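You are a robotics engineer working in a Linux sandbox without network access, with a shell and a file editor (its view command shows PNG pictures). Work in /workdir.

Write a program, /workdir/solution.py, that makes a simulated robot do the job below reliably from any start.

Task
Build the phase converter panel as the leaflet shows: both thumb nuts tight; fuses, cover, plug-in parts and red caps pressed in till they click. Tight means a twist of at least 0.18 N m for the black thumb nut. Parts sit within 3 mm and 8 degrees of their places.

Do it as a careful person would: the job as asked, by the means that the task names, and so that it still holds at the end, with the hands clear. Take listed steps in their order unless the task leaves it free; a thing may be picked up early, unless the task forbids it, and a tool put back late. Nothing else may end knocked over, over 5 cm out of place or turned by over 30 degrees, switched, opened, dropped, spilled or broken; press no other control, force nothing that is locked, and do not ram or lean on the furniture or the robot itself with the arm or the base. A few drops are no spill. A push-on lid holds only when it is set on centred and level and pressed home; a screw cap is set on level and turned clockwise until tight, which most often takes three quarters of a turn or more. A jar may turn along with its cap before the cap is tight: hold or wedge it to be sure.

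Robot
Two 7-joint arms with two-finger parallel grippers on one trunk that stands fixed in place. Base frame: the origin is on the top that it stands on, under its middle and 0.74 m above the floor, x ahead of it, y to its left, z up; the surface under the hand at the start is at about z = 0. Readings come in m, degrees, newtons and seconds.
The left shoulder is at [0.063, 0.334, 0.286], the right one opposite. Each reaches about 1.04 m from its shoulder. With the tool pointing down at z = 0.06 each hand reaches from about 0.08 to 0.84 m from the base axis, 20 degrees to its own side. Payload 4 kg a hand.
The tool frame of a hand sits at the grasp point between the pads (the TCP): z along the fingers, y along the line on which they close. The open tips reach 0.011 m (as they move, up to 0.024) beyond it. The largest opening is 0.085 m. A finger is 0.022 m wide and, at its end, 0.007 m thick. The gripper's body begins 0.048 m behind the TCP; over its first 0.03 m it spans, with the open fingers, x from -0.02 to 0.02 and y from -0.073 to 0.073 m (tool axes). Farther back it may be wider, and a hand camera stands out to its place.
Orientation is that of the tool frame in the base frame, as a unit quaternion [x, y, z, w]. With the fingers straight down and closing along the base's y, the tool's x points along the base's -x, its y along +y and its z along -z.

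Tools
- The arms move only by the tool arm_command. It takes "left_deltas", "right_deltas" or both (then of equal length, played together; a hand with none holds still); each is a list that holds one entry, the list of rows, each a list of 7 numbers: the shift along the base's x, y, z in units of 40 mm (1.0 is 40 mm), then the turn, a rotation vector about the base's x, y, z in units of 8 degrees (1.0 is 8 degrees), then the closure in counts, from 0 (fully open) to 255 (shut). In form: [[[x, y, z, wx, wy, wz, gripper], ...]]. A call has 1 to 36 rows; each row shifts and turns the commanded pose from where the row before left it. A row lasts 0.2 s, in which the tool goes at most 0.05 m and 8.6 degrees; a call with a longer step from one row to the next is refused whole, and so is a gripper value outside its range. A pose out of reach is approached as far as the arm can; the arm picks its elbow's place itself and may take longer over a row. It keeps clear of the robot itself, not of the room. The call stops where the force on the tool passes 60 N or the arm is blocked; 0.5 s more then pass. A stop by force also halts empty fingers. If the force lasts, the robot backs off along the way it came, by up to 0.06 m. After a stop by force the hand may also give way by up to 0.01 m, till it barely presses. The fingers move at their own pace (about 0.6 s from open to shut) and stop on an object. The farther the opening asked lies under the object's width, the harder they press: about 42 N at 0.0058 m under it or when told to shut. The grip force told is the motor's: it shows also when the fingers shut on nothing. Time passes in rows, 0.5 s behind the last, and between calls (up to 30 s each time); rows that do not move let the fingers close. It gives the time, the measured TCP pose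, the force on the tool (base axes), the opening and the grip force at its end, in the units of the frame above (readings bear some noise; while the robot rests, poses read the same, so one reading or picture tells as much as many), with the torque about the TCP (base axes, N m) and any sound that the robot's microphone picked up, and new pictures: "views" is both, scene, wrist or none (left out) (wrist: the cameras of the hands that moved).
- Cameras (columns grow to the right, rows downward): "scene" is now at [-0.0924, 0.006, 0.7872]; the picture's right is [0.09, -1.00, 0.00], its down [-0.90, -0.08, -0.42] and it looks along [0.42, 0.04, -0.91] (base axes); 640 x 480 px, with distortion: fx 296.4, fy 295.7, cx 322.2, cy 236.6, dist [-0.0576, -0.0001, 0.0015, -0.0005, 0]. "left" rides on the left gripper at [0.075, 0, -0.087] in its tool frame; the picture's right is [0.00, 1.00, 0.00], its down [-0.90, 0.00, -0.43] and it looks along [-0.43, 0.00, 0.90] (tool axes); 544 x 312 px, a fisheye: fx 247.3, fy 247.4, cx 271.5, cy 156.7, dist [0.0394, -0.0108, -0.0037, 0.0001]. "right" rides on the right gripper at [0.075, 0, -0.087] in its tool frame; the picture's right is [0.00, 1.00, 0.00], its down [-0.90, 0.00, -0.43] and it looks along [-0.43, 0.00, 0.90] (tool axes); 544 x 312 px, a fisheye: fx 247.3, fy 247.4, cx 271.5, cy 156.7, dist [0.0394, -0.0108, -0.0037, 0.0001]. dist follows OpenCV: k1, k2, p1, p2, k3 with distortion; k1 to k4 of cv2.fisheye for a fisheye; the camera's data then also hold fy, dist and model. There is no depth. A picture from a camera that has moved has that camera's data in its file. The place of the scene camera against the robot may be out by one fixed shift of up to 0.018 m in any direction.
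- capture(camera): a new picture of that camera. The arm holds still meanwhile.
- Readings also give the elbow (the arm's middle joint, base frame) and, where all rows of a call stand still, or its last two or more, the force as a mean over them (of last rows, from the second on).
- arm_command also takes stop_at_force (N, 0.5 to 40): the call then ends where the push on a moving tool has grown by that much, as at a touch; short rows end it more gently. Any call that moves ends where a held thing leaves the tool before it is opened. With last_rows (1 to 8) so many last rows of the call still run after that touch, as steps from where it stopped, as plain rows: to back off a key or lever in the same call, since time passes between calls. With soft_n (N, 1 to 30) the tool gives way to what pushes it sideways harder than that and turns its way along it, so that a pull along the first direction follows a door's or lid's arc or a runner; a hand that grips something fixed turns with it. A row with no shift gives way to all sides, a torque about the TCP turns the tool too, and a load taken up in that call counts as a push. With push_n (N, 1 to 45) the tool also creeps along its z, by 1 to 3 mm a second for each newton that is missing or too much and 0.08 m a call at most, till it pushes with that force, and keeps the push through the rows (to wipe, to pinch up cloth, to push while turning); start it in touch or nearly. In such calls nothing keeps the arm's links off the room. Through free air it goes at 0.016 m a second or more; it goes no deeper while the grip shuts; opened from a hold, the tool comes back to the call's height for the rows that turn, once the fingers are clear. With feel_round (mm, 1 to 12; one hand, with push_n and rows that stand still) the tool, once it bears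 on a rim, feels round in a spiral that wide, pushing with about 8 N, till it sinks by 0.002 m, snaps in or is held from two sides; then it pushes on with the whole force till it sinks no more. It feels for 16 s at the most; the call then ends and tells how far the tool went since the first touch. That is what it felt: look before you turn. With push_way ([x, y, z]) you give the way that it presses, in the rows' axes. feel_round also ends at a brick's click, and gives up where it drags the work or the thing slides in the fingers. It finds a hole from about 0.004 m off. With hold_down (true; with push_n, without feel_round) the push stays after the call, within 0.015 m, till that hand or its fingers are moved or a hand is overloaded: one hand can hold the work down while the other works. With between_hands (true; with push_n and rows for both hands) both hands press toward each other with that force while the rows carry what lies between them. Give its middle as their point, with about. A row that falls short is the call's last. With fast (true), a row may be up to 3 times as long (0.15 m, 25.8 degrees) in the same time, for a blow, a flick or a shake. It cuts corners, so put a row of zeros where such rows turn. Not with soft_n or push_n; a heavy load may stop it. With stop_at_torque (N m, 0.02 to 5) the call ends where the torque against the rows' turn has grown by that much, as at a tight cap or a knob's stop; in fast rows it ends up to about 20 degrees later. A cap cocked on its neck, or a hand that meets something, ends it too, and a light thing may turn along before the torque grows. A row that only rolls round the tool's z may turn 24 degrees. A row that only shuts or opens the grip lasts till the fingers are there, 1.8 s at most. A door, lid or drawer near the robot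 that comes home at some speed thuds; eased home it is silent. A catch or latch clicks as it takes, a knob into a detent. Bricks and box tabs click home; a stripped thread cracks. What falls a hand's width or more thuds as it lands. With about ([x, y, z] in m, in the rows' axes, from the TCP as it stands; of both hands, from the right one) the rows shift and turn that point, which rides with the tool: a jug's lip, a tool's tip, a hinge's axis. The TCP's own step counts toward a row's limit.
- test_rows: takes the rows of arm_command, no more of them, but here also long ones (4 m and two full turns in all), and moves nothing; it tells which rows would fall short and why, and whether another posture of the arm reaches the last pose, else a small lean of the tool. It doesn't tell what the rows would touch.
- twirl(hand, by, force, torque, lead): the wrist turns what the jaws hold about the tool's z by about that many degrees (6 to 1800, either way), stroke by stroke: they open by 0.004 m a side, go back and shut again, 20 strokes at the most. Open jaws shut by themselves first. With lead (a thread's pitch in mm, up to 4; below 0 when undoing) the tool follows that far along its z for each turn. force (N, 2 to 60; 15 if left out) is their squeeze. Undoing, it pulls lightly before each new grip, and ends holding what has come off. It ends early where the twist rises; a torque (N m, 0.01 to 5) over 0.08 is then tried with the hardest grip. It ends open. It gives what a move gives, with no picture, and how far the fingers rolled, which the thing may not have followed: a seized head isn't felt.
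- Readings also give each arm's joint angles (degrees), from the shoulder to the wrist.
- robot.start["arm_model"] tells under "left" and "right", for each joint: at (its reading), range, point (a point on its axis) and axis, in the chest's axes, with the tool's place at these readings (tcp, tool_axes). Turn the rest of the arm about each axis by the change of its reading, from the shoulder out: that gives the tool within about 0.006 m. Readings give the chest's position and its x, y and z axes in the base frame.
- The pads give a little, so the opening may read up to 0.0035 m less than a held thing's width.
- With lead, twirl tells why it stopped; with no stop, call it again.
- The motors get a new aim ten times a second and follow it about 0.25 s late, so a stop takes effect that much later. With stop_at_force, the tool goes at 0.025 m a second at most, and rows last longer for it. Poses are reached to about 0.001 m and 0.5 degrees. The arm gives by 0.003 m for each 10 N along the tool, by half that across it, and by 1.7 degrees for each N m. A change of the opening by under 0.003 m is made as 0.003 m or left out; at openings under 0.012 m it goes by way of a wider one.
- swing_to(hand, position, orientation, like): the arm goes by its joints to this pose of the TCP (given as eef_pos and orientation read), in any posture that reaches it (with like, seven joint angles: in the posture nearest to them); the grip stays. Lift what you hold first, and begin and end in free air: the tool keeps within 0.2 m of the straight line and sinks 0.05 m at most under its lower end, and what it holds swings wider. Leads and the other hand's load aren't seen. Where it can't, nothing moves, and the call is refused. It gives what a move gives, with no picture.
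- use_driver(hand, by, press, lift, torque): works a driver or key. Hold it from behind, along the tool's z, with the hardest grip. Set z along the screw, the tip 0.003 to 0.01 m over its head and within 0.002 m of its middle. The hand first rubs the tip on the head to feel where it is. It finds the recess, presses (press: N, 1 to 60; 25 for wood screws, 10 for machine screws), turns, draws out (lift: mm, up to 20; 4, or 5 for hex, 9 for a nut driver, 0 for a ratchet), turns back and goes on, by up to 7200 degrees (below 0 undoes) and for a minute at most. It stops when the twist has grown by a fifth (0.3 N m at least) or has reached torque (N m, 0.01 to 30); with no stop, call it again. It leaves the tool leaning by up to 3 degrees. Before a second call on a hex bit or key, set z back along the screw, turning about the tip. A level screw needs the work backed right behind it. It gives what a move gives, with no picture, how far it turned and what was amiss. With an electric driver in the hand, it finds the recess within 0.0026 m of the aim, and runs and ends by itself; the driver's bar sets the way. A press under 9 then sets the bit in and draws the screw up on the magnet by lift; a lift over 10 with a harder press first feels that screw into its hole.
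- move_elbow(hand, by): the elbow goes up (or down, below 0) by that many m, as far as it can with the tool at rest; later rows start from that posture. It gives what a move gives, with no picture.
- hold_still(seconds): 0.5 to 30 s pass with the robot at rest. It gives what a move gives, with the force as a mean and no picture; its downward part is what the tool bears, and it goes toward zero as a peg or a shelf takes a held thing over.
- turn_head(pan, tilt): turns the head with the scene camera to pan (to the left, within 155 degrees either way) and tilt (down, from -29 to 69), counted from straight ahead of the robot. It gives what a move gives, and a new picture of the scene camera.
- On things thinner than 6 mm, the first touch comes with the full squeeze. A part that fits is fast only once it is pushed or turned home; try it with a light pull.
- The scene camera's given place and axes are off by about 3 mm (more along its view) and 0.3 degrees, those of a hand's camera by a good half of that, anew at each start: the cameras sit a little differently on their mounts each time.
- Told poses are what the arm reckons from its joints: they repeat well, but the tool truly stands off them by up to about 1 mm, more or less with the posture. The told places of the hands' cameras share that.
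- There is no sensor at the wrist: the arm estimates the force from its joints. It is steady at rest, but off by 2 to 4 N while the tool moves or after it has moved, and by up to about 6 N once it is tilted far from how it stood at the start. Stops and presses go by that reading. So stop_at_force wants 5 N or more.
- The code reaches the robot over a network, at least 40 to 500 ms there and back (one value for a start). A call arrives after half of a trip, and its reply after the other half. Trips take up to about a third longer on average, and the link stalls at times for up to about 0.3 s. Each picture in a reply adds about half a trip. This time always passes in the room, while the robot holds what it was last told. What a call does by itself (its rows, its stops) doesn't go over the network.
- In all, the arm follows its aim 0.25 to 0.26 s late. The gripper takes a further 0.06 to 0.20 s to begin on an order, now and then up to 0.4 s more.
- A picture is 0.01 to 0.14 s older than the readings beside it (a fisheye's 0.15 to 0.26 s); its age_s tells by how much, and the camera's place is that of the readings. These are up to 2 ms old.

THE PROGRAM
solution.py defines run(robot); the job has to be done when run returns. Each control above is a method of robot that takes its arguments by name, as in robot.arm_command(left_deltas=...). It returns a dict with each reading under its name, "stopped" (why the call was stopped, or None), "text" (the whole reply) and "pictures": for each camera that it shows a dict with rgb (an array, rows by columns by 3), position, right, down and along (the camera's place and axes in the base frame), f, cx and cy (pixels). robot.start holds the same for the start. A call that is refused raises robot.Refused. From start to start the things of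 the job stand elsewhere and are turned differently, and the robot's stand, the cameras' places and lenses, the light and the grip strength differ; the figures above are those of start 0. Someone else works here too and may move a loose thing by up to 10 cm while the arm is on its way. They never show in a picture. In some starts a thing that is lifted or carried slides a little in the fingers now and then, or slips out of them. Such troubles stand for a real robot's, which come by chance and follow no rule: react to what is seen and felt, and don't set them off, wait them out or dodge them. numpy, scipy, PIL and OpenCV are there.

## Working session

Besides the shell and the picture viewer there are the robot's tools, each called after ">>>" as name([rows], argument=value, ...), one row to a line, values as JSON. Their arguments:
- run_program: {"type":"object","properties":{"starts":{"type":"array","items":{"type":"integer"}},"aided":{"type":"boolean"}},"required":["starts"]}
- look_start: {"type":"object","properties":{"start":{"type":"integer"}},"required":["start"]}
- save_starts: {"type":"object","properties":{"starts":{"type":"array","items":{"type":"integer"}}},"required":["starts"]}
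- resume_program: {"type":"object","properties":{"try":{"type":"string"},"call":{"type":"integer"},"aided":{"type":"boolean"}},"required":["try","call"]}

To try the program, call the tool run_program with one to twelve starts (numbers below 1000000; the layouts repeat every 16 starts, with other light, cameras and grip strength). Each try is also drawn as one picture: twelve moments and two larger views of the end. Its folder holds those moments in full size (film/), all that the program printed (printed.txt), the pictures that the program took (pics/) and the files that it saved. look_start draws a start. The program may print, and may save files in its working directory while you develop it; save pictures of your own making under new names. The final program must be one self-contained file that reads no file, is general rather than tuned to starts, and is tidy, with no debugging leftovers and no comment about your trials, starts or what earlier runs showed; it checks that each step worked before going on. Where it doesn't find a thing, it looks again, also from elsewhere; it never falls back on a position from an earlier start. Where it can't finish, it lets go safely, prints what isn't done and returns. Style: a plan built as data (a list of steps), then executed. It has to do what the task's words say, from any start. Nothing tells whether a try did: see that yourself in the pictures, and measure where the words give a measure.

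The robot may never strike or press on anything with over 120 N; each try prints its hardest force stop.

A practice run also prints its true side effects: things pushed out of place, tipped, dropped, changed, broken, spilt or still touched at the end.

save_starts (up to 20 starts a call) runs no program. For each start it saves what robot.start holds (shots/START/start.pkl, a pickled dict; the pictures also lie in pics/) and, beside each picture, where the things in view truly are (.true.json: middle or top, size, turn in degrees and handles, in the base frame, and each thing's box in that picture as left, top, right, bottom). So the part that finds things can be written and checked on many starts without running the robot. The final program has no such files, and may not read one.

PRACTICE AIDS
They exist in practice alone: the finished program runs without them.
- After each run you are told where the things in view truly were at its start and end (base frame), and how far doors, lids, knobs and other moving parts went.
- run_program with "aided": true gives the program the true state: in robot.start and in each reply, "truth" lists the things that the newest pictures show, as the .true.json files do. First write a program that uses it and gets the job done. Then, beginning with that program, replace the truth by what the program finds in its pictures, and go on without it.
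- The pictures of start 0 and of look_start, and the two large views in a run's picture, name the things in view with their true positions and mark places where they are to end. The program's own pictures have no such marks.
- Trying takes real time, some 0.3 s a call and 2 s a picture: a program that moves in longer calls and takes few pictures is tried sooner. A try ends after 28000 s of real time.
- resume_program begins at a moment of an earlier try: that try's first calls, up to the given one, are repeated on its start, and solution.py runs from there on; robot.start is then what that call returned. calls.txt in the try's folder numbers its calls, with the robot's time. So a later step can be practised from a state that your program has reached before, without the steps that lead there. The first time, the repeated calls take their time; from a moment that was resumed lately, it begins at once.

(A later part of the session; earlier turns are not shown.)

```bash
cd /workdir; cat src/a_base.py src/b_camera.py src/c_solids.py
```

```text
"""Builds the phase converter panel as its leaflet shows.

The parts are found by their colours and measured by fitting solid models to the edges in the
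hand cameras' pictures.  The job is the list PLAN at the end of this file: each step takes one
part, sets it in its place on the chassis, makes it fast and checks the result.

Lengths are in metres and angles in degrees.  A pose is a 4 x 4 matrix in the base frame.
"""

from dataclasses import dataclass, replace
from functools import cached_property

import cv2
import numpy as np
from scipy.optimize import least_squares
from scipy.spatial import cKDTree
from scipy.spatial.transform import Rotation

MM = 0.001
UP = np.array([0.0, 0.0, 1.0])


class Setback(Exception):
    """A step did not go as meant; it may be tried again after a new look."""


# ---------------------------------------------------------------------------------------------
# Poses
# ---------------------------------------------------------------------------------------------

def shift(x=0.0, y=0.0, z=0.0):
    pose = np.eye(4)
    pose[:3, 3] = x, y, z
    return pose


def turn(x=0.0, y=0.0, z=0.0):
    """The turn by a rotation vector."""
    pose = np.eye(4)
    pose[:3, :3] = Rotation.from_rotvec([x, y, z], degrees=True).as_matrix()
    return pose


def inverse(pose):
    back = np.eye(4)
    back[:3, :3] = pose[:3, :3].T
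    back[:3, 3] = -pose[:3, :3].T @ pose[:3, 3]
    return back


def carry(pose, points):
    return np.asarray(points, float) @ pose[:3, :3].T + pose[:3, 3]


def spot(pose):
    return pose[:3, 3]


def turn_between(first, second):
    """The rotation vector, in base axes, that takes the first pose's axes to the second's."""
    return Rotation.from_matrix(second[:3, :3] @ first[:3, :3].T).as_rotvec(degrees=True)


def length(vectors):
    return np.linalg.norm(vectors, axis=-1)


def unit(vectors):
    return vectors / np.maximum(length(vectors), 1e-12)[..., None]


def angle_between(first, second):
    return np.degrees(np.arccos(np.clip(unit(first) @ unit(second), -1, 1)))


def bearing(vector):
    return np.degrees(np.arctan2(vector[1], vector[0]))


def wrapped(angle):
    return (angle + 180) % 360 - 180


def hand_down(heading, lean=0.0):
    """A tool that points down and whose camera looks toward the heading; a lean tips it ahead."""
    return turn(z=heading) @ turn(y=180 - lean)


def twisted(pose, twist, frame):
    """The pose moved by a small shift (m) and turn (radians), given in the axes of a frame."""
    step = shift(*twist[:3]) @ turn(*np.degrees(twist[3:]))
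    return frame @ step @ inverse(frame) @ pose


# ---------------------------------------------------------------------------------------------
# Cameras
# ---------------------------------------------------------------------------------------------

GAMMA = 2.2
RING = np.array([[np.cos(angle), np.sin(angle), 0] for angle in np.radians(range(0, 360, 15))])


class Picture:
    """A picture with its camera.  `hands` and `balls` hold what of the robot may hide some of it."""

    def __init__(self, data, hands=(), balls=()):
        self.rgb = np.asarray(data["rgb"])[..., :3].astype(np.float32)
        self.size = np.array(self.rgb.shape[1::-1])
        self.focal = np.array([data["f"], data.get("fy", data["f"])])
        self.centre = np.array([data["cx"], data["cy"]])
        self.dist = np.asarray(data.get("dist", np.zeros(5)), float)
        self.fisheye = data.get("model") == "fisheye"
        self.hands, self.balls = list(hands), balls
        self.told = shift(*data["position"])
        axes = np.array([data["right"], data["down"], data["along"]], float).T
        self.told[:3, :3] = Rotation.from_matrix(axes).as_matrix()
        self.pose = self.told
        self.brightness = float(np.percentile(self.rgb[::4, ::4].mean(axis=2), 70))
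        self.light = cv2.GaussianBlur((self.rgb / self.brightness) ** GAMMA, (0, 0), 0.6)

    def _stretch(self, angle):
        return 1 + np.polyval([*self.dist[3::-1], 0], angle ** 2)

    def _warp(self, flat):
        k1, k2, p1, p2, k3 = self.dist
        a, b = flat[..., 0], flat[..., 1]
        r2 = np.minimum(a * a + b * b, 3.0)
        skew = np.stack([2 * p1 * a * b + p2 * (r2 + 2 * a * a),
                         2 * p2 * a * b + p1 * (r2 + 2 * b * b)], axis=-1)
        return flat * (1 + r2 * (k1 + r2 * (k2 + r2 * k3)))[..., None] + skew

    def project(self, points):
        seen = carry(inverse(self.pose), points)
        if self.fisheye:
            angle = np.minimum(np.arctan2(length(seen[..., :2]), seen[..., 2]), 1.6)
            flat = unit(seen[..., :2]) * (angle * self._stretch(angle))[..., None]
        else:
            flat = self._warp(seen[..., :2] / np.maximum(seen[..., 2:], 1e-3))
        return flat * self.focal + self.centre

    def rays(self, pixels):
        warped = (np.asarray(pixels, float) - self.centre) / self.focal
        if self.fisheye:
            angle = radius = length(warped)
            for _ in range(5):
                angle = radius / self._stretch(angle)
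            sideways, ahead = unit(warped) * np.sin(angle)[..., None], np.cos(angle)
        else:
            sideways, ahead = warped, np.ones(warped.shape[:-1])
            for _ in range(12):
                sideways = sideways + warped - self._warp(sideways)
        return unit(np.concatenate([sideways, ahead[..., None]], axis=-1)) @ self.pose[:3, :3].T

    def on_level(self, pixels, height):
        """Where the pixels' rays meet a level plane."""
        rays = self.rays(pixels)
        reach = (height - self.pose[2, 3]) / np.minimum(rays[..., 2], -1e-3)
        return spot(self.pose) + rays * reach[..., None]

    def shows(self, pixels, margin=2):
        inside = np.all((pixels >= margin) & (pixels <= self.size - 1 - margin), axis=-1)
        if self.fisheye:
            inside &= length(pixels - self.centre) < self.size[0] / 2 - 4 - margin
        return inside

    def silhouette(self, scene=(), balls=(), grow=0):
        """The pixels that (body, pose) pairs and (x, y, z, radius) balls cover."""
        eye = spot(self.pose)
        shapes = [carry(pose, prism.hull) for body, pose in scene for prism in body]
        shapes += [ball[:3] + ball[3] * unit(np.cross(ball[:3] - eye, RING @ self.pose[:3, :3].T))
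                   for ball in balls if length(ball[:3] - eye) > 3 * ball[3]]
        mask = np.zeros(self.rgb.shape[:2], np.uint8)
        for points in shapes:
            points = points[unit(points - eye) @ self.pose[:3, 2] > 0.1]
            if len(points) > 2:
                corners = np.round(self.project(points) * 8).astype(np.int32)
                cv2.fillConvexPoly(mask, cv2.convexHull(corners), 1, shift=3)
        return grown(mask, grow)

    def read_at(self, image, points):
        """An image's values where points show in it; 0 for those out of view."""
        pixels = self.project(points)
        shown = self.shows(pixels) & ((points - spot(self.pose)) @ self.pose[:3, 2] > 0)
        column, row = np.moveaxis(np.round(pixels * shown[..., None]).astype(int), -1, 0)
        return image[row, column] * shown

    @cached_property
    def pixels(self):
        return np.dstack(np.meshgrid(*map(np.arange, self.size))).astype(float)

    @cached_property
    def ground(self):
        """For each pixel the point of the bench's plane that it shows."""
        few = cv2.resize(self.pixels, None, fx=0.25, fy=0.25, interpolation=cv2.INTER_AREA)
        return cv2.resize(np.clip(self.on_level(few, 0.0), -5, 5), tuple(self.size))

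    def scale_at(self, point):
        """Metres to a pixel."""
        return length(point - spot(self.pose)) / self.focal[0]


def sample(image, pixels):
    """The image's values at any array of pixel positions."""
    flat = np.asarray(pixels, np.float32).reshape(-1, 2)
    padded = np.concatenate([flat, np.zeros((256 - len(flat) % 256, 2), np.float32)])
    values = cv2.remap(image, padded.reshape(-1, 256, 2), None, cv2.INTER_LINEAR)
    values = values.reshape(len(padded), *image.shape[2:])[:len(flat)]
    return values.reshape(*np.shape(pixels)[:-1], *image.shape[2:])
def grown(mask, pixels):
    disc = cv2.getStructuringElement(cv2.MORPH_ELLIPSE, (2 * pixels + 1,) * 2)
    return cv2.dilate(mask.astype(np.uint8), disc) > 0


class Colours:
    """A picture's colours, taken against those of the bare bench around them."""

    def __init__(self, picture, on_bench):
        logs = np.log(np.maximum(cv2.GaussianBlur(picture.rgb, (0, 0), 0.6), 4))
        red, green, blue = cv2.split(logs)
        values = cv2.merge([red - green, blue - green, np.log(np.exp(logs).mean(axis=2))])
        few = values[::4, ::4][on_bench[::4, ::4]] if on_bench.sum() > 500 else values[::4, ::4].reshape(-1, 3)
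        counts, reds, blues = np.histogram2d(few[:, 0], few[:, 1], 30, [(-0.3, 0.3)] * 2)
        row, column = np.unravel_index(cv2.GaussianBlur(counts, (3, 3), 0).argmax(), counts.shape)
        usual = length(few[:, :2] - [reds[row] + 0.01, blues[column] + 0.01])
        values -= np.median(few[usual <= max(0.04, usual.min())], axis=0)
        plain = on_bench & (length(values[..., :2]) < 0.06) & (np.abs(values[..., 2] + 0.1) < 0.35)
        sums = cv2.resize(np.dstack([values * plain[..., None], plain.astype(np.float32)]), None,
                          fx=0.125, fy=0.125, interpolation=cv2.INTER_AREA)
        sums = cv2.resize(cv2.GaussianBlur(sums, (0, 0), 3), plain.shape[::-1])
        red, blue, self.level = cv2.split(values - sums[..., :3] / (sums[..., 3:] + 0.03))
        self.red, self.warmth = red, red - blue
        self.hue, self.chroma = np.degrees(np.arctan2(blue, red)), np.hypot(red, blue)

    def _near(self, hue, spread, chroma, level):
        return (np.abs(self.hue - hue) < spread) & (self.chroma > chroma) & (self.level > level)

    def tint(self, name):
        """The pixels of one of the colours that things are known by."""
        pale = self.chroma < 0.3
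        return {
            "red": lambda: self._near(0, 15, 0.45, -1.4),
            "brown": lambda: self._near(-28, 13, 0.24, -1.2),
            "amber": lambda: self._near(-52, 16, 0.5, -1.4) & (self.red > 0.42),
            "wood": lambda: self._near(-62, 16, 0.35, -2.0),
            "yellow": lambda: self._near(-80, 10, 0.45, -0.5),
            "green": lambda: self._near(-144, 20, 0.45, -1.3),
            "blue": lambda: self._near(130, 25, 0.33, -1.4),
            "cream": lambda: pale & (self.warmth > 0.03) & (self.level + 1.5 * np.minimum(self.warmth, 0.12) > 0.27),
            "black": lambda: pale & (self.level < -0.7),
            "bench": lambda: (self.chroma < 0.11) & (np.abs(self.level + 0.15) < 0.45),
        }[name]()




# ---------------------------------------------------------------------------------------------
# Solids.  A body is a list of prisms along its z axis; their measures are written in mm.
# ---------------------------------------------------------------------------------------------

COLOURS = {
    "bench": (128, 130, 126), "plate": (140, 144, 156), "black": (48, 48, 50),
    "gold": (200, 150, 55), "red": (195, 50, 45), "green": (55, 150, 65), "blue": (40, 85, 165),
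    "cream": (215, 202, 180), "yellow": (200, 155, 30), "brown": (160, 95, 75),
    "amber": (125, 62, 18), "orange": (225, 115, 45), "steel": (150, 150, 152),
    "grey": (148, 146, 150), "white": (215, 215, 215), "hole": (15, 15, 15),
    "unknown": (np.nan, np.nan, np.nan),
}


class Circle:
    def __init__(self, radius, x=0.0, y=0.0):
        self.radius, self.centre = radius * MM, np.array([x, y]) * MM
        self.points = self.centre + self.radius * RING[:, :2]

    def span(self, origin, rays):
        """Where flat rays enter and leave the outline, and its outward normals there."""
        start = origin - self.centre
        square = np.maximum(np.sum(rays * rays, axis=1), 1e-12)
        middle = -(rays @ start) / square
        half2 = middle ** 2 - (start @ start - self.radius ** 2) / square
        half = np.where(half2 > 0, np.sqrt(np.abs(half2)), -1e3)
        enter, leave = middle - half, middle + half
        return enter, leave, unit(start + rays * enter[:, None]), unit(start + rays * leave[:, None])

    def rim(self, step):
        """Points along the outline and its direction there."""
        angles = np.linspace(0, 2 * np.pi, max(12, int(2 * np.pi * self.radius / step)), False)
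        out = np.column_stack([np.cos(angles), np.sin(angles)])
        return self.centre + self.radius * out, out[:, ::-1] * [-1, 1]

    def corners(self, eye):
        """The points at which upright edges show from the eye."""
        toward = eye - self.centre
        if length(toward) <= self.radius:
            return np.zeros((0, 2))
        angles = np.arctan2(*toward[::-1]) + np.arccos(self.radius / length(toward)) * np.array([1, -1])
        return self.centre + self.radius * np.column_stack([np.cos(angles), np.sin(angles)])


class Rect:
    """A rectangle; `cut` takes off its corner toward -x and -y."""

    def __init__(self, width, depth, x=0.0, y=0.0, cut=0.0):
        a, b = width / 2, depth / 2
        first = [(-a, cut - b), (cut - a, -b)] if cut else [(-a, -b)]
        self.centre = np.array([x, y]) * MM
        self.points = np.array(first + [(a, -b), (a, b), (-a, b)]) * MM + self.centre
        self.sides = np.roll(self.points, -1, axis=0) - self.points
        self.normals = unit(self.sides[:, ::-1] * [1, -1])

    def span(self, origin, rays):
        rate = rays @ self.normals.T
        rate[np.abs(rate) < 1e-12] = 1e-12
        reach = np.sum((self.points - origin) * self.normals, axis=1) / rate
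        enters, leaves = np.where(rate < 0, reach, -1e3), np.where(rate > 0, reach, 1e3)
        return (enters.max(axis=1), leaves.min(axis=1),
                self.normals[enters.argmax(axis=1)], self.normals[leaves.argmin(axis=1)])

    def rim(self, step):
        counts = np.maximum(1, np.round(length(self.sides) / step)).astype(int)
        side = np.repeat(np.arange(len(counts)), counts)
        share = np.concatenate([(np.arange(n) + 0.5) / n for n in counts])
        return self.points[side] + self.sides[side] * share[:, None], unit(self.sides)[side]

    def corners(self, _eye):
        return self.points


class Prism:
    def __init__(self, outline, low, high, colour, holes=()):
        self.outline, self.holes, self.colour = outline, holes, colour
        self.low, self.high = low * MM, high * MM
        self.middle = np.append(outline.centre, (self.low + self.high) / 2)
        self.hull = np.array([[*point, z] for point in outline.points for z in (self.low, self.high)])
        self.reach = length(self.hull - self.middle).max()

    def hit(self, origin, rays):
        """How far each ray goes to meet the prism (inf if it misses), and the normal there."""
        climb = np.where(np.abs(rays[:, 2]) < 1e-9, 1e-9, rays[:, 2])
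        ends = (np.array([[self.low], [self.high]]) - origin[2]) / climb
        enter, leave, side, _ = self.outline.span(origin[:2], rays[:, :2])
        on_end = ends.min(axis=0) > enter
        enter, leave = np.maximum(enter, ends.min(axis=0)), np.minimum(leave, ends.max(axis=0))
        for hole in self.holes:
            first, last, _, wall = hole.span(origin[:2], rays[:, :2])
            through = (first <= enter) & (enter < last)
            enter, on_end = np.where(through, last, enter), on_end & ~through
            side = np.where(through[:, None], -wall, side)
        normals = np.column_stack([side * ~on_end[:, None], -np.sign(climb) * on_end])
        return np.where((enter < leave) & (enter > 0), enter, np.inf), normals

    def edges(self, eye, step):
        """Points on the prism's edges as the eye sees them, and the edges' directions."""
        points, ways = [], []
        count = max(1, round((self.high - self.low) / step))
        heights = self.low + (np.arange(count) + 0.5) / count * (self.high - self.low)
        for outline in (self.outline, *self.holes):
            rim, along = outline.rim(step)
            for height in (self.low, self.high) if self.high - self.low > MM / 2 else (self.high,):
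                points.append(np.column_stack([rim, np.full(len(rim), height)]))
                ways.append(np.column_stack([along, np.zeros(len(rim))]))
            for corner in outline.corners(eye[:2]) if count > 1 else ():
                points.append(np.column_stack([np.tile(corner, (count, 1)), heights]))
                ways.append(np.tile(UP, (count, 1)))
        return np.concatenate(points), np.concatenate(ways)

    def surface(self, step):
        """Points all over the prism's outside."""
        rim = self.outline.rim(step)[0]
        if isinstance(self.outline, Rect):
            rim = np.concatenate([rim, self.outline.points])
        heights = np.linspace(self.low, self.high, 2 + int((self.high - self.low) / step))
        points = [np.column_stack([rim, np.full(len(rim), height)]) for height in heights]
        low, high = rim.min(axis=0) + step, rim.max(axis=0) - step / 2
        inside = np.mgrid[low[0]:high[0]:step, low[1]:high[1]:step].reshape(2, -1).T
        if isinstance(self.outline, Circle):
            inside = inside[length(inside - self.outline.centre) < self.outline.radius]
        points += [np.column_stack([inside, np.full(len(inside), z)]) for z in (self.low, self.high)]
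        return np.concatenate(points)


def skin(body, step):
    return np.concatenate([prism.surface(step) for prism in body])


def cast(scene, origin, rays):
    """What rays meet in a scene of (body, pose) pairs.

    Gives each ray's depth, the colour to expect there and the number of the body (-1: none).
    """
    depth = np.full(len(rays), np.inf)
    colour = np.tile(np.array(COLOURS["bench"], float), (len(rays), 1))
    owner = np.full(len(rays), -1)
    for number, (body, pose) in enumerate(scene):
        eye, ways = carry(inverse(pose), origin), rays @ pose[:3, :3]
        for prism in body:
            toward = prism.middle - eye
            near = np.flatnonzero(toward @ toward - (ways @ toward) ** 2 < prism.reach ** 2)
            if not len(near):
                continue
            reach, normals = prism.hit(eye, ways[near])
            closer = reach < depth[near]
            near = near[closer]
            shade = 0.6 + 0.4 * np.clip(normals[closer] @ pose[2, :3], 0, 1)
            depth[near], owner[near] = reach[closer], number
            colour[near] = shade[:, None] * COLOURS[prism.colour]
    return depth, colour, owner
```

```bash
cd /workdir; cat src/d_models.py src/e_fit.py
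```

```text
# ---------------------------------------------------------------------------------------------
# The hand
# ---------------------------------------------------------------------------------------------

CAMERA_MOUNT = shift(0.075, 0, -0.0875) @ turn(y=-25.47) @ turn(z=90)
FULL_OPENING = 0.085


def tip_reach(width):
    """How far the fingers' tips lie beyond the TCP at an opening."""
    return np.sqrt(0.0575 ** 2 - (width / 2 - 0.0055) ** 2) - 0.033


def hand_shadow(width):
    """The fingers as they hide things from the hand's own camera, drawn a little large."""
    half, tip = width / 2 / MM, tip_reach(width) / MM
    body = [Prism(Rect(42, 90), -110, -46, "unknown")]
    for side in (-1, 1):
        body += [Prism(Rect(25, 10, 0, side * (half + 3.8)), tip - 42, tip + 1.5, "unknown"),
                 Prism(Rect(19, 8, 0, side * (half + 11)), tip - 42, tip - 3, "unknown"),
                 Prism(Rect(34, 36, 0, side * (half + 16)), tip - 62, tip - 37, "unknown"),
                 Prism(Rect(42, 70, 0, side * 42), -110, tip - 54, "unknown")]
    return body


def hand_boxes(narrow, wide):
    """The room that the hand needs between two openings, as (low, high) corners in the tool's frame.

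    The first four boxes are the fingers.
    """
    inner, outer = narrow / 2 / MM, wide / 2 / MM
    tip, root = tip_reach(narrow) / MM, tip_reach(narrow) / MM - 42
    fingers = [[(-11, inner, root), (11, outer + 8, tip)], [(-9, inner, root), (9, outer + 14, tip - 6)]]
    mirrored = [[(a, -e, c), (d, -b, f)] for (a, b, c), (d, e, f) in fingers]
    return MM * np.array(fingers + mirrored + [
        [(-19, -outer - 33, -60), (19, outer + 33, root)],
        [(-23, -75, -82), (23, 75, -45)],
        [(-57, -42, -128), (42, 42, -75)],
        [(40, -19, -120), (101, 19, -74)],
        [(-52, -52, -200), (87, 52, -118)]])


def box_gaps(boxes, points):
    """Each point's distance from the nearest of some boxes (below 0: inside)."""
    beyond = np.maximum(boxes[:, None, 0] - points, points - boxes[:, None, 1])
    return (length(np.maximum(beyond, 0)) + np.minimum(beyond.max(axis=2), 0)).min(axis=0)


# ---------------------------------------------------------------------------------------------
# The parts.  Each stands on z = 0 of its own frame as it does on the chassis; a fuse lies along z.
# ---------------------------------------------------------------------------------------------

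X, Y, Z = np.eye(3)
HOLD_ANGLES = np.add.outer(np.arange(0, 360, 90), [0, 15, 30, 42, 48, 60, 75]).ravel()
MOST_LEAN = 48.5


@dataclass
class Grip:
    """A block of a part that the fingers may close on (mm), along any of some axes."""
    size: tuple
    centre: tuple
    across: tuple
    seats: bool = False  # whether the part can be set in its place when held here from above
    rank: float = 0.0  # higher for grips that are less firm


@dataclass(eq=False)
class Hold:
    """The tool's pose in a part's frame, and the part's width between the fingers."""
    pose: np.ndarray
    width: float
    seats: bool
    rank: float


@dataclass(eq=False)
class Kind:
    name: str
    body: list
    tint: str  # the colour by which it is found
    ups: tuple  # its axes that may point up when it rests; the first does so on the chassis
    turns: list  # the turns that leave it as it is
    grips: list
    floors: tuple = (0.0,)  # the heights at which it may lie

    def __post_init__(self):
        self.points = skin(self.body, 4 * MM)
        self.corners = np.array([self.points.min(axis=0), self.points.max(axis=0)])
        self.middle = self.corners.mean(axis=0)
        self.radius = length(self.points - self.middle).max()
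        self.round = len(self.turns) > 2
        self.mark = [prism for prism in self.body if prism.colour in (self.tint, "orange")]
        self.mark_points = np.concatenate([prism.hull for prism in self.mark])
        self.mark_size = np.prod(np.sort(np.ptp(self.mark_points, axis=0))[1:])

    def resting(self, up, x, y, yaw=0.0, floor=0.0):
        """The pose with an axis upward, the middle over a point and the foot on a floor."""
        axis = np.cross(up, Z) if abs(up[2]) < 0.5 else X
        tip = turn(*axis * angle_between(up, Z))
        height = floor + abs((self.corners[1] - self.middle) @ up)
        return shift(x, y, height) @ turn(z=yaw) @ tip @ shift(*-self.middle)

    def up_at(self, pose):
        return max(self.ups, key=lambda up: pose[2, :3] @ up)

    def look_alikes(self, pose):
        """The poses in which the part fills about the same block as in the given one."""
        size, centred = np.ptp(self.corners, axis=0), pose @ shift(*self.middle)
        floor = self.foot_at(pose)
        found = []
        for quarter in np.round(Rotation.create_group("O").as_matrix()):
            if np.abs(np.abs(quarter) @ size - size).max() < 7 * MM:
                other = centred.copy()
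                other[:3, :3] = centred[:3, :3] @ quarter
                other = other @ shift(*-self.middle)
                found.append(shift(z=floor - self.foot_at(other)) @ other)
        return found

    def foot_at(self, pose):
        return (self.points @ pose[2, :3]).min() + pose[2, 3]

    @cached_property
    def holds(self):
        found = [self._hold(grip, across, angle) for grip in self.grips
                 for across in grip.across for angle in HOLD_ANGLES]
        found = [hold for hold in found if hold]
        flipped = [replace(hold, pose=hold.pose @ turn(z=180)) for hold in found]
        return found + flipped if len(self.turns) == 1 else found

    def _hold(self, grip, across, angle):
        """The deepest hold from one direction that leaves the tips clear of the bench."""
        way = carry(turn(*across * angle), np.roll(across, 1))
        half, width = np.array(grip.size) / 2 * MM, np.dot(grip.size, across) * MM
        pose = np.eye(4)
        pose[:3, :3] = np.column_stack([np.cross(across, way), across, way])
        leans = [(up, angle_between(-up, way)) for up in self.ups]
        leans = [(up, lean) for up, lean in leans if lean < MOST_LEAN and abs(up @ across) < 0.5]
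        for depth in (12, 8, 4, 0, -4) if leans else ():
            tip = depth * MM * way
            for up, lean in leans:
                least = (1.8 + 11 * np.sin(np.radians(lean))) * MM - abs(half @ up)
                tip = tip + max(0, least - tip @ up) * up
            pose[:3, 3] = np.array(grip.centre) * MM + tip - tip_reach(width) * way
            boxes = hand_boxes(width + 3 * MM, width + 20 * MM)
            if box_gaps(boxes, carry(inverse(pose), self.points)).min() > 0.5 * MM:
                return Hold(pose, width, grip.seats and way @ self.ups[0] < -0.999, grip.rank)
        return None


def plug_in(name, width, depth, height, colour, label):
    """A block with one cut edge as its key and a label on top."""
    body = [Prism(Rect(width, depth, cut=8), 0, height, colour)]
    body += [Prism(outline, height, height + 0.2, paint) for outline, paint in label]
    size = width, depth, height
    grips = [Grip(size, (0, 0, height / 2), (X, Y, Z)),
             Grip((width, depth, height - 10), (0, 0, height / 2 + 5), (X, Y), seats=True)]
    return Kind(name, body, colour, (Z, X, -X, Y, -Y, -Z), [np.eye(4)], grips)


def capacitor(name, colour):
    body = [Prism(Circle(20), 0, 66, colour), Prism(Circle(11), 66, 86.5, "cream")]
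    return Kind(name, body, "cream", (Z, X), ROUND, [Grip((40, 40, 38), (0, 0, 47), (Y,), seats=True)])


ROUND = [turn(z=angle) for angle in range(0, 360, 15)]
TWO_WAYS = [np.eye(4), turn(z=180)]

FUSE = Kind(
    "fuse",
    [Prism(Circle(7), -14, 14, "yellow"),
     Prism(Circle(7), 14, 25.2, "steel"), Prism(Circle(7), -25.2, -14, "steel")],
    "yellow", (X,), [np.eye(4), turn(x=180)], [Grip((14, 14, 28), (0, 0, 0), (Y,), seats=True)])
COVER = Kind(
    "fuse cover",
    [Prism(Rect(100.5, 70.4), 0, 33, "amber"), Prism(Rect(40, 14), 33, 47, "orange")],
    "amber", (Z, X, Y, -Z), TWO_WAYS,
    [Grip((40, 14, 14), (0, 0, 40), (Y,), seats=True), Grip((100, 70.4, 33), (0, 0, 16.5), (Y,), rank=3),
     Grip((30, 70.4, 33), (35, 0, 16.5), (Y,), rank=3), Grip((30, 70.4, 33), (-35, 0, 16.5), (Y,), rank=3),
     Grip((100, 70.4, 33), (0, 0, 16.5), (Z,), rank=3)])
BLOCK = plug_in("green terminal block", 20, 40, 28, "green",
                [(Circle(4, 1, y), "grey") for y in (-10.8, 0, 10.8)])
RELAY = plug_in("blue relay", 34, 34, 46, "blue",
                [(Circle(3, x, 10.3), "grey") for x in (-10, 0, 10)]
                + [(Rect(11.5, 6.5, 0, 2.2), "white"), (Rect(22, 5, 0.5, -6), "grey")])
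CONTACTOR = plug_in("white contactor", 44, 54, 55, "cream",
                    [(Circle(4, x, 19), "grey") for x in (-13, 0, 13)]
                    + [(Rect(14.5, 10, 0, 4.7), "orange"), (Rect(28, 9.5, 0.5, -8.5), "grey")])
RUN_CAPACITOR = capacitor("run capacitor", "grey")
START_CAPACITOR = capacitor("start capacitor", "black")
STRAP = Kind(
    "clamp strap",
    [Prism(Rect(236, 36), 0, 8, "brown",
           [Circle(11.7, x) for x in (-52, 0, 52)] + [Circle(3.5, x) for x in (-104, 104)])],
    "brown", (Z,), TWO_WAYS,
    [Grip((22, 36, height), (x, 0, 8 - height / 2), (Y,), seats=True, rank=abs(x) / 40 + 16 / height)
     for x in (-78, -26, 26, 78) for height in (16, 8)], floors=(0.012, 0.0))
NUT = Kind(
    "thumb nut",
    [Prism(Circle(13.2), 4, 16, "black"), Prism(Circle(7), 0, 4, "black"),
     Prism(Circle(2.7), 16, 16.2, "hole")],
    "black", (Z, X, -Z), ROUND, [Grip((25.2, 25.2, 15), (0, 0, 8.5), (Y,), seats=True)])
CAP = Kind(
    "red cap",
    [Prism(Circle(14.7), 11, 17, "red"), Prism(Circle(14.7), 0, 11, "red", [Circle(11.5)])],
    "red", (Z, X, -Z), ROUND, [Grip((29.4, 29.4, 16), (0, 0, 9), (Y,), seats=True)])


def chassis_body():
    """Its x runs from the contactor's socket to the terminal block's, its y toward the rings."""
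    body = [Prism(Rect(299, 169), 0, 30, "plate"), Prism(Rect(92.5, 62.6, 44, -40), 30, 37.7, "black")]
    body += [Prism(Circle(23.8, x, 46), 30, 42, "black", [Circle(20.7, x, 46)]) for x in (-52, 0, 52)]
    sockets = (-112, 44, 54, 22, 13.5), (-48, 34, 34, 17, 8.5), (125, 20, 40, 10, 10)
    for x, width, depth, strip, apart in sockets:
        well = Rect(width + 1.6, depth + 1.6, x, -40, cut=6)
        body += [Prism(Rect(width + 8, depth + 8, x, -40), 30, 41.6, "black", [well]),
                 Prism(Rect(width + 2, depth + 2, x, -40), 30, 33.4, "black")]
        body += [Prism(Rect(strip, 4, x, side * apart - 40), 33.4, 33.6, "gold") for side in (-1, 1)]
    for side in (-1, 1):
        body += [Prism(Circle(6.6, side * 104, 46), 30, 96, "steel"),
                 Prism(Circle(3, side * 104, 46), 96, 112, "steel")]
        for x in (12, 44, 76):
            y = side * 20.75 - 40
            body += [Prism(Rect(13, 9.7, x, y), 37.7, 43, "gold"),
                     Prism(Rect(9.4, 2.5, x, side * 27.5 - 40), 37.7, 50.5, "gold")]
            body += [Prism(Rect(1.5, 9.7, x + jaw, y), 43, 54.4, "gold") for jaw in (-9.7, 9.7)]
    return body


CHASSIS = chassis_body()
LEAFLET = [Prism(Rect(422, 308, 0, 154), -0.4, 0, "white")]
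LEAFLET_SLOPE = 65
KINDS_BY_TINT = {"amber": [COVER], "brown": [STRAP], "green": [BLOCK], "blue": [RELAY], "red": [CAP],
                 "yellow": [FUSE], "cream": [CONTACTOR, RUN_CAPACITOR], "black": [NUT]}




# ---------------------------------------------------------------------------------------------
# Fitting a body's edges to pictures
# ---------------------------------------------------------------------------------------------

class Edges:
    """The edges of a body that should show in a picture, with the change of colour across each."""

    def __init__(self, picture, body, pose, others=()):
        eye = spot(picture.pose)
        step = max(3 * picture.scale_at(spot(pose)), 1.5 * MM)
        found = [prism.edges(carry(inverse(pose), eye), step) for prism in body]
        shiny = np.repeat([prism.colour == "steel" for prism in body], [len(p) for p, _ in found])
        self.picture = picture
        self.points, self.ways = (np.concatenate(column) for column in zip(*found))
        pixels, across = self.lay(pose)
        keep = np.flatnonzero(picture.shows(pixels, 4))
        pixels, across = pixels[keep], across[keep]
        sight = carry(pose, self.points[keep]) - eye
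        rays = [unit(sight), picture.rays(pixels + 1.3 * across), picture.rays(pixels - 1.3 * across)]
        depth, colour, _ = cast([(body, pose), *others, *picture.hands], eye, np.concatenate(rays))
        _, ahead, behind = np.split(colour, 3)
        contrast = np.nan_to_num(ahead - behind)
        seen = (depth[:len(keep)] > length(sight) - 0.8 * MM) & (length(contrast) > 25)
        keep = keep[seen]
        self.points, self.ways, self.shiny = self.points[keep], self.ways[keep], shiny[keep]
        self.contrast = contrast[seen]

    def lay(self, pose):
        """Each edge point's pixel, and the direction across the edge there."""
        pixels = self.picture.project(carry(pose, self.points))
        along = self.picture.project(carry(pose, self.points + 0.1 * MM * self.ways)) - pixels
        return pixels, unit(along)[:, ::-1] * [1, -1]

    def search(self, pose, reach):
        """Looks across each edge for its change of colour, up to `reach` pixels away."""
        pixels, across = self.lay(pose)
        offsets = np.arange(-reach - 1, reach + 1.01, 0.5)
        line = pixels[:, None] + offsets[:, None] * across[:, None]
        along = (across[:, ::-1] * [1, -1])[:, None]
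        profile = sum(sample(self.picture.light, line + k * along) for k in (-1, 0, 1)) / 3
        gain = 128 / GAMMA / np.maximum(profile.mean(axis=(1, 2)), 0.02) ** (1 - 1 / GAMMA)
        slope = (profile[:, 2:] - profile[:, :-2]) * gain[:, None, None]
        answer = np.einsum("nkc,nc->nk", slope, unit(self.contrast))
        answer[self.shiny] = length(slope[self.shiny])
        before, peak, after = answer[:, :-2], answer[:, 1:-1], answer[:, 2:]
        nearness = 1 - 0.5 * (offsets[2:-2] / reach) ** 2
        merit = np.where((peak >= before) & (peak > after), peak * nearness, 0)
        best = np.arange(len(pixels)), merit.argmax(axis=1)
        bend = np.minimum(before[best] - 2 * peak[best] + after[best], -1e-6)
        offset = offsets[2:-2][best[1]] + np.clip((before[best] - after[best]) / (4 * bend), -0.5, 0.5)
        self.across, self.aim = across, pixels + offset[:, None] * across
        self.weight = np.clip((merit[best] - 4) / 14, 0, 1) * np.where(self.shiny, 0.4, 1)

    def misses(self, pose):
        """How many pixels each edge lies off, and how that changes as the point shifts."""
        points = carry(pose, self.points)
        pixels = self.picture.project(points)
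        moved = self.picture.project(points[:, None] + 1e-5 * np.eye(3)) - pixels[:, None]
        rate = np.einsum("nkc,nc->nk", moved, self.across) / 1e-5
        return np.sum((self.aim - pixels) * self.across, axis=1), rate, points


def twist_rates(rate, points, frame):
    """How the misses change with a twist of the points in the axes of a frame."""
    axes = frame[:3, :3]
    return np.hstack([rate @ axes, np.cross(points - spot(frame), rate) @ axes])


def trust(miss, limit):
    return np.clip(1 - (miss / limit) ** 2, 0, 1) ** 2


def stiffness(play):
    """The weights that hold a twist within its play (three times mm, three times degrees)."""
    return 1 / (np.maximum(play, 1e-3) * np.repeat([MM, np.pi / 180], 3)) ** 2


@dataclass
class Fit:
    pose: np.ndarray
    score: float  # the share of the expected edges that were found in their places
    weight: float  # how many edges were expected

    @property
    def evidence(self):
        return self.weight * (self.score - 0.4)


def normal_equations(view, pose, frame, limit):
    miss, rate, points = view.misses(pose)
    rates = twist_rates(rate, points, frame)
    weighted = rates.T * view.weight * trust(miss, limit)
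    return weighted @ rates, weighted @ miss


def fit_pose(pictures, body, pose, play, frame=None, others=(), reaches=(6, 3, 2)):
    """Moves a body within its play (in the axes of a frame) till its edges lie on the pictures'."""
    frame = shift(*spot(pose)) if frame is None else frame
    hold, twist, now, views = stiffness(play), np.zeros(6), pose, []
    for stage, reach in enumerate(reaches):
        if stage == 0 or reaches[stage - 1] > 3:
            views = [Edges(picture, body, now, others) for picture in pictures]
            views = [view for view in views if len(view.points) > 3]
        if not views:
            return Fit(now, 0.0, 0.0)
        for view in views:
            view.search(now, reach)
        for limit in np.array([2.0, 1.2, 0.8]) * reach:
            normal, pull = map(sum, zip(*(normal_equations(view, now, frame, limit) for view in views)))
            twist = twist + np.linalg.solve(normal + np.diag(hold), pull - hold * twist)
            now = twisted(pose, twist, frame)
    due = np.concatenate([np.minimum(length(view.contrast), 90) * np.where(view.shiny, 0.2, 1)
                          for view in views])
    met = np.concatenate([(view.weight > 0.1) * trust(view.misses(now)[0], 2.0) for view in views])
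    return Fit(now, float(due @ met / due.sum()), due.sum() / 90)


def fit_mount(sightings, pose):
    """A hand camera's true place on its mount, from (told camera, fitted pose) of a thing at rest.

    Gives the mount's correction, the thing's pose and by how much the sightings still disagree.
    """
    def solved(values):
        return twisted(np.eye(4), values[:6], np.eye(4)), twisted(pose, values[6:], pose)

    def disagreement(values):
        mount, thing = solved(values)
        gaps = [inverse(thing) @ told @ mount @ inverse(told) @ seen for told, seen in sightings]
        return np.array([[*spot(gap) / MM, *turn_between(np.eye(4), gap) * 3] for gap in gaps])

    hold = np.sqrt(np.concatenate([stiffness([3, 3, 3, .3, .3, .3]), stiffness([20, 20, 0, 0, 0, 5])]))
    best = least_squares(lambda scaled: np.concatenate([disagreement(scaled / hold).ravel() / 0.3, scaled]),
                         np.zeros(12)).x / hold
    return *solved(best), float(np.abs(disagreement(best)).max())
```

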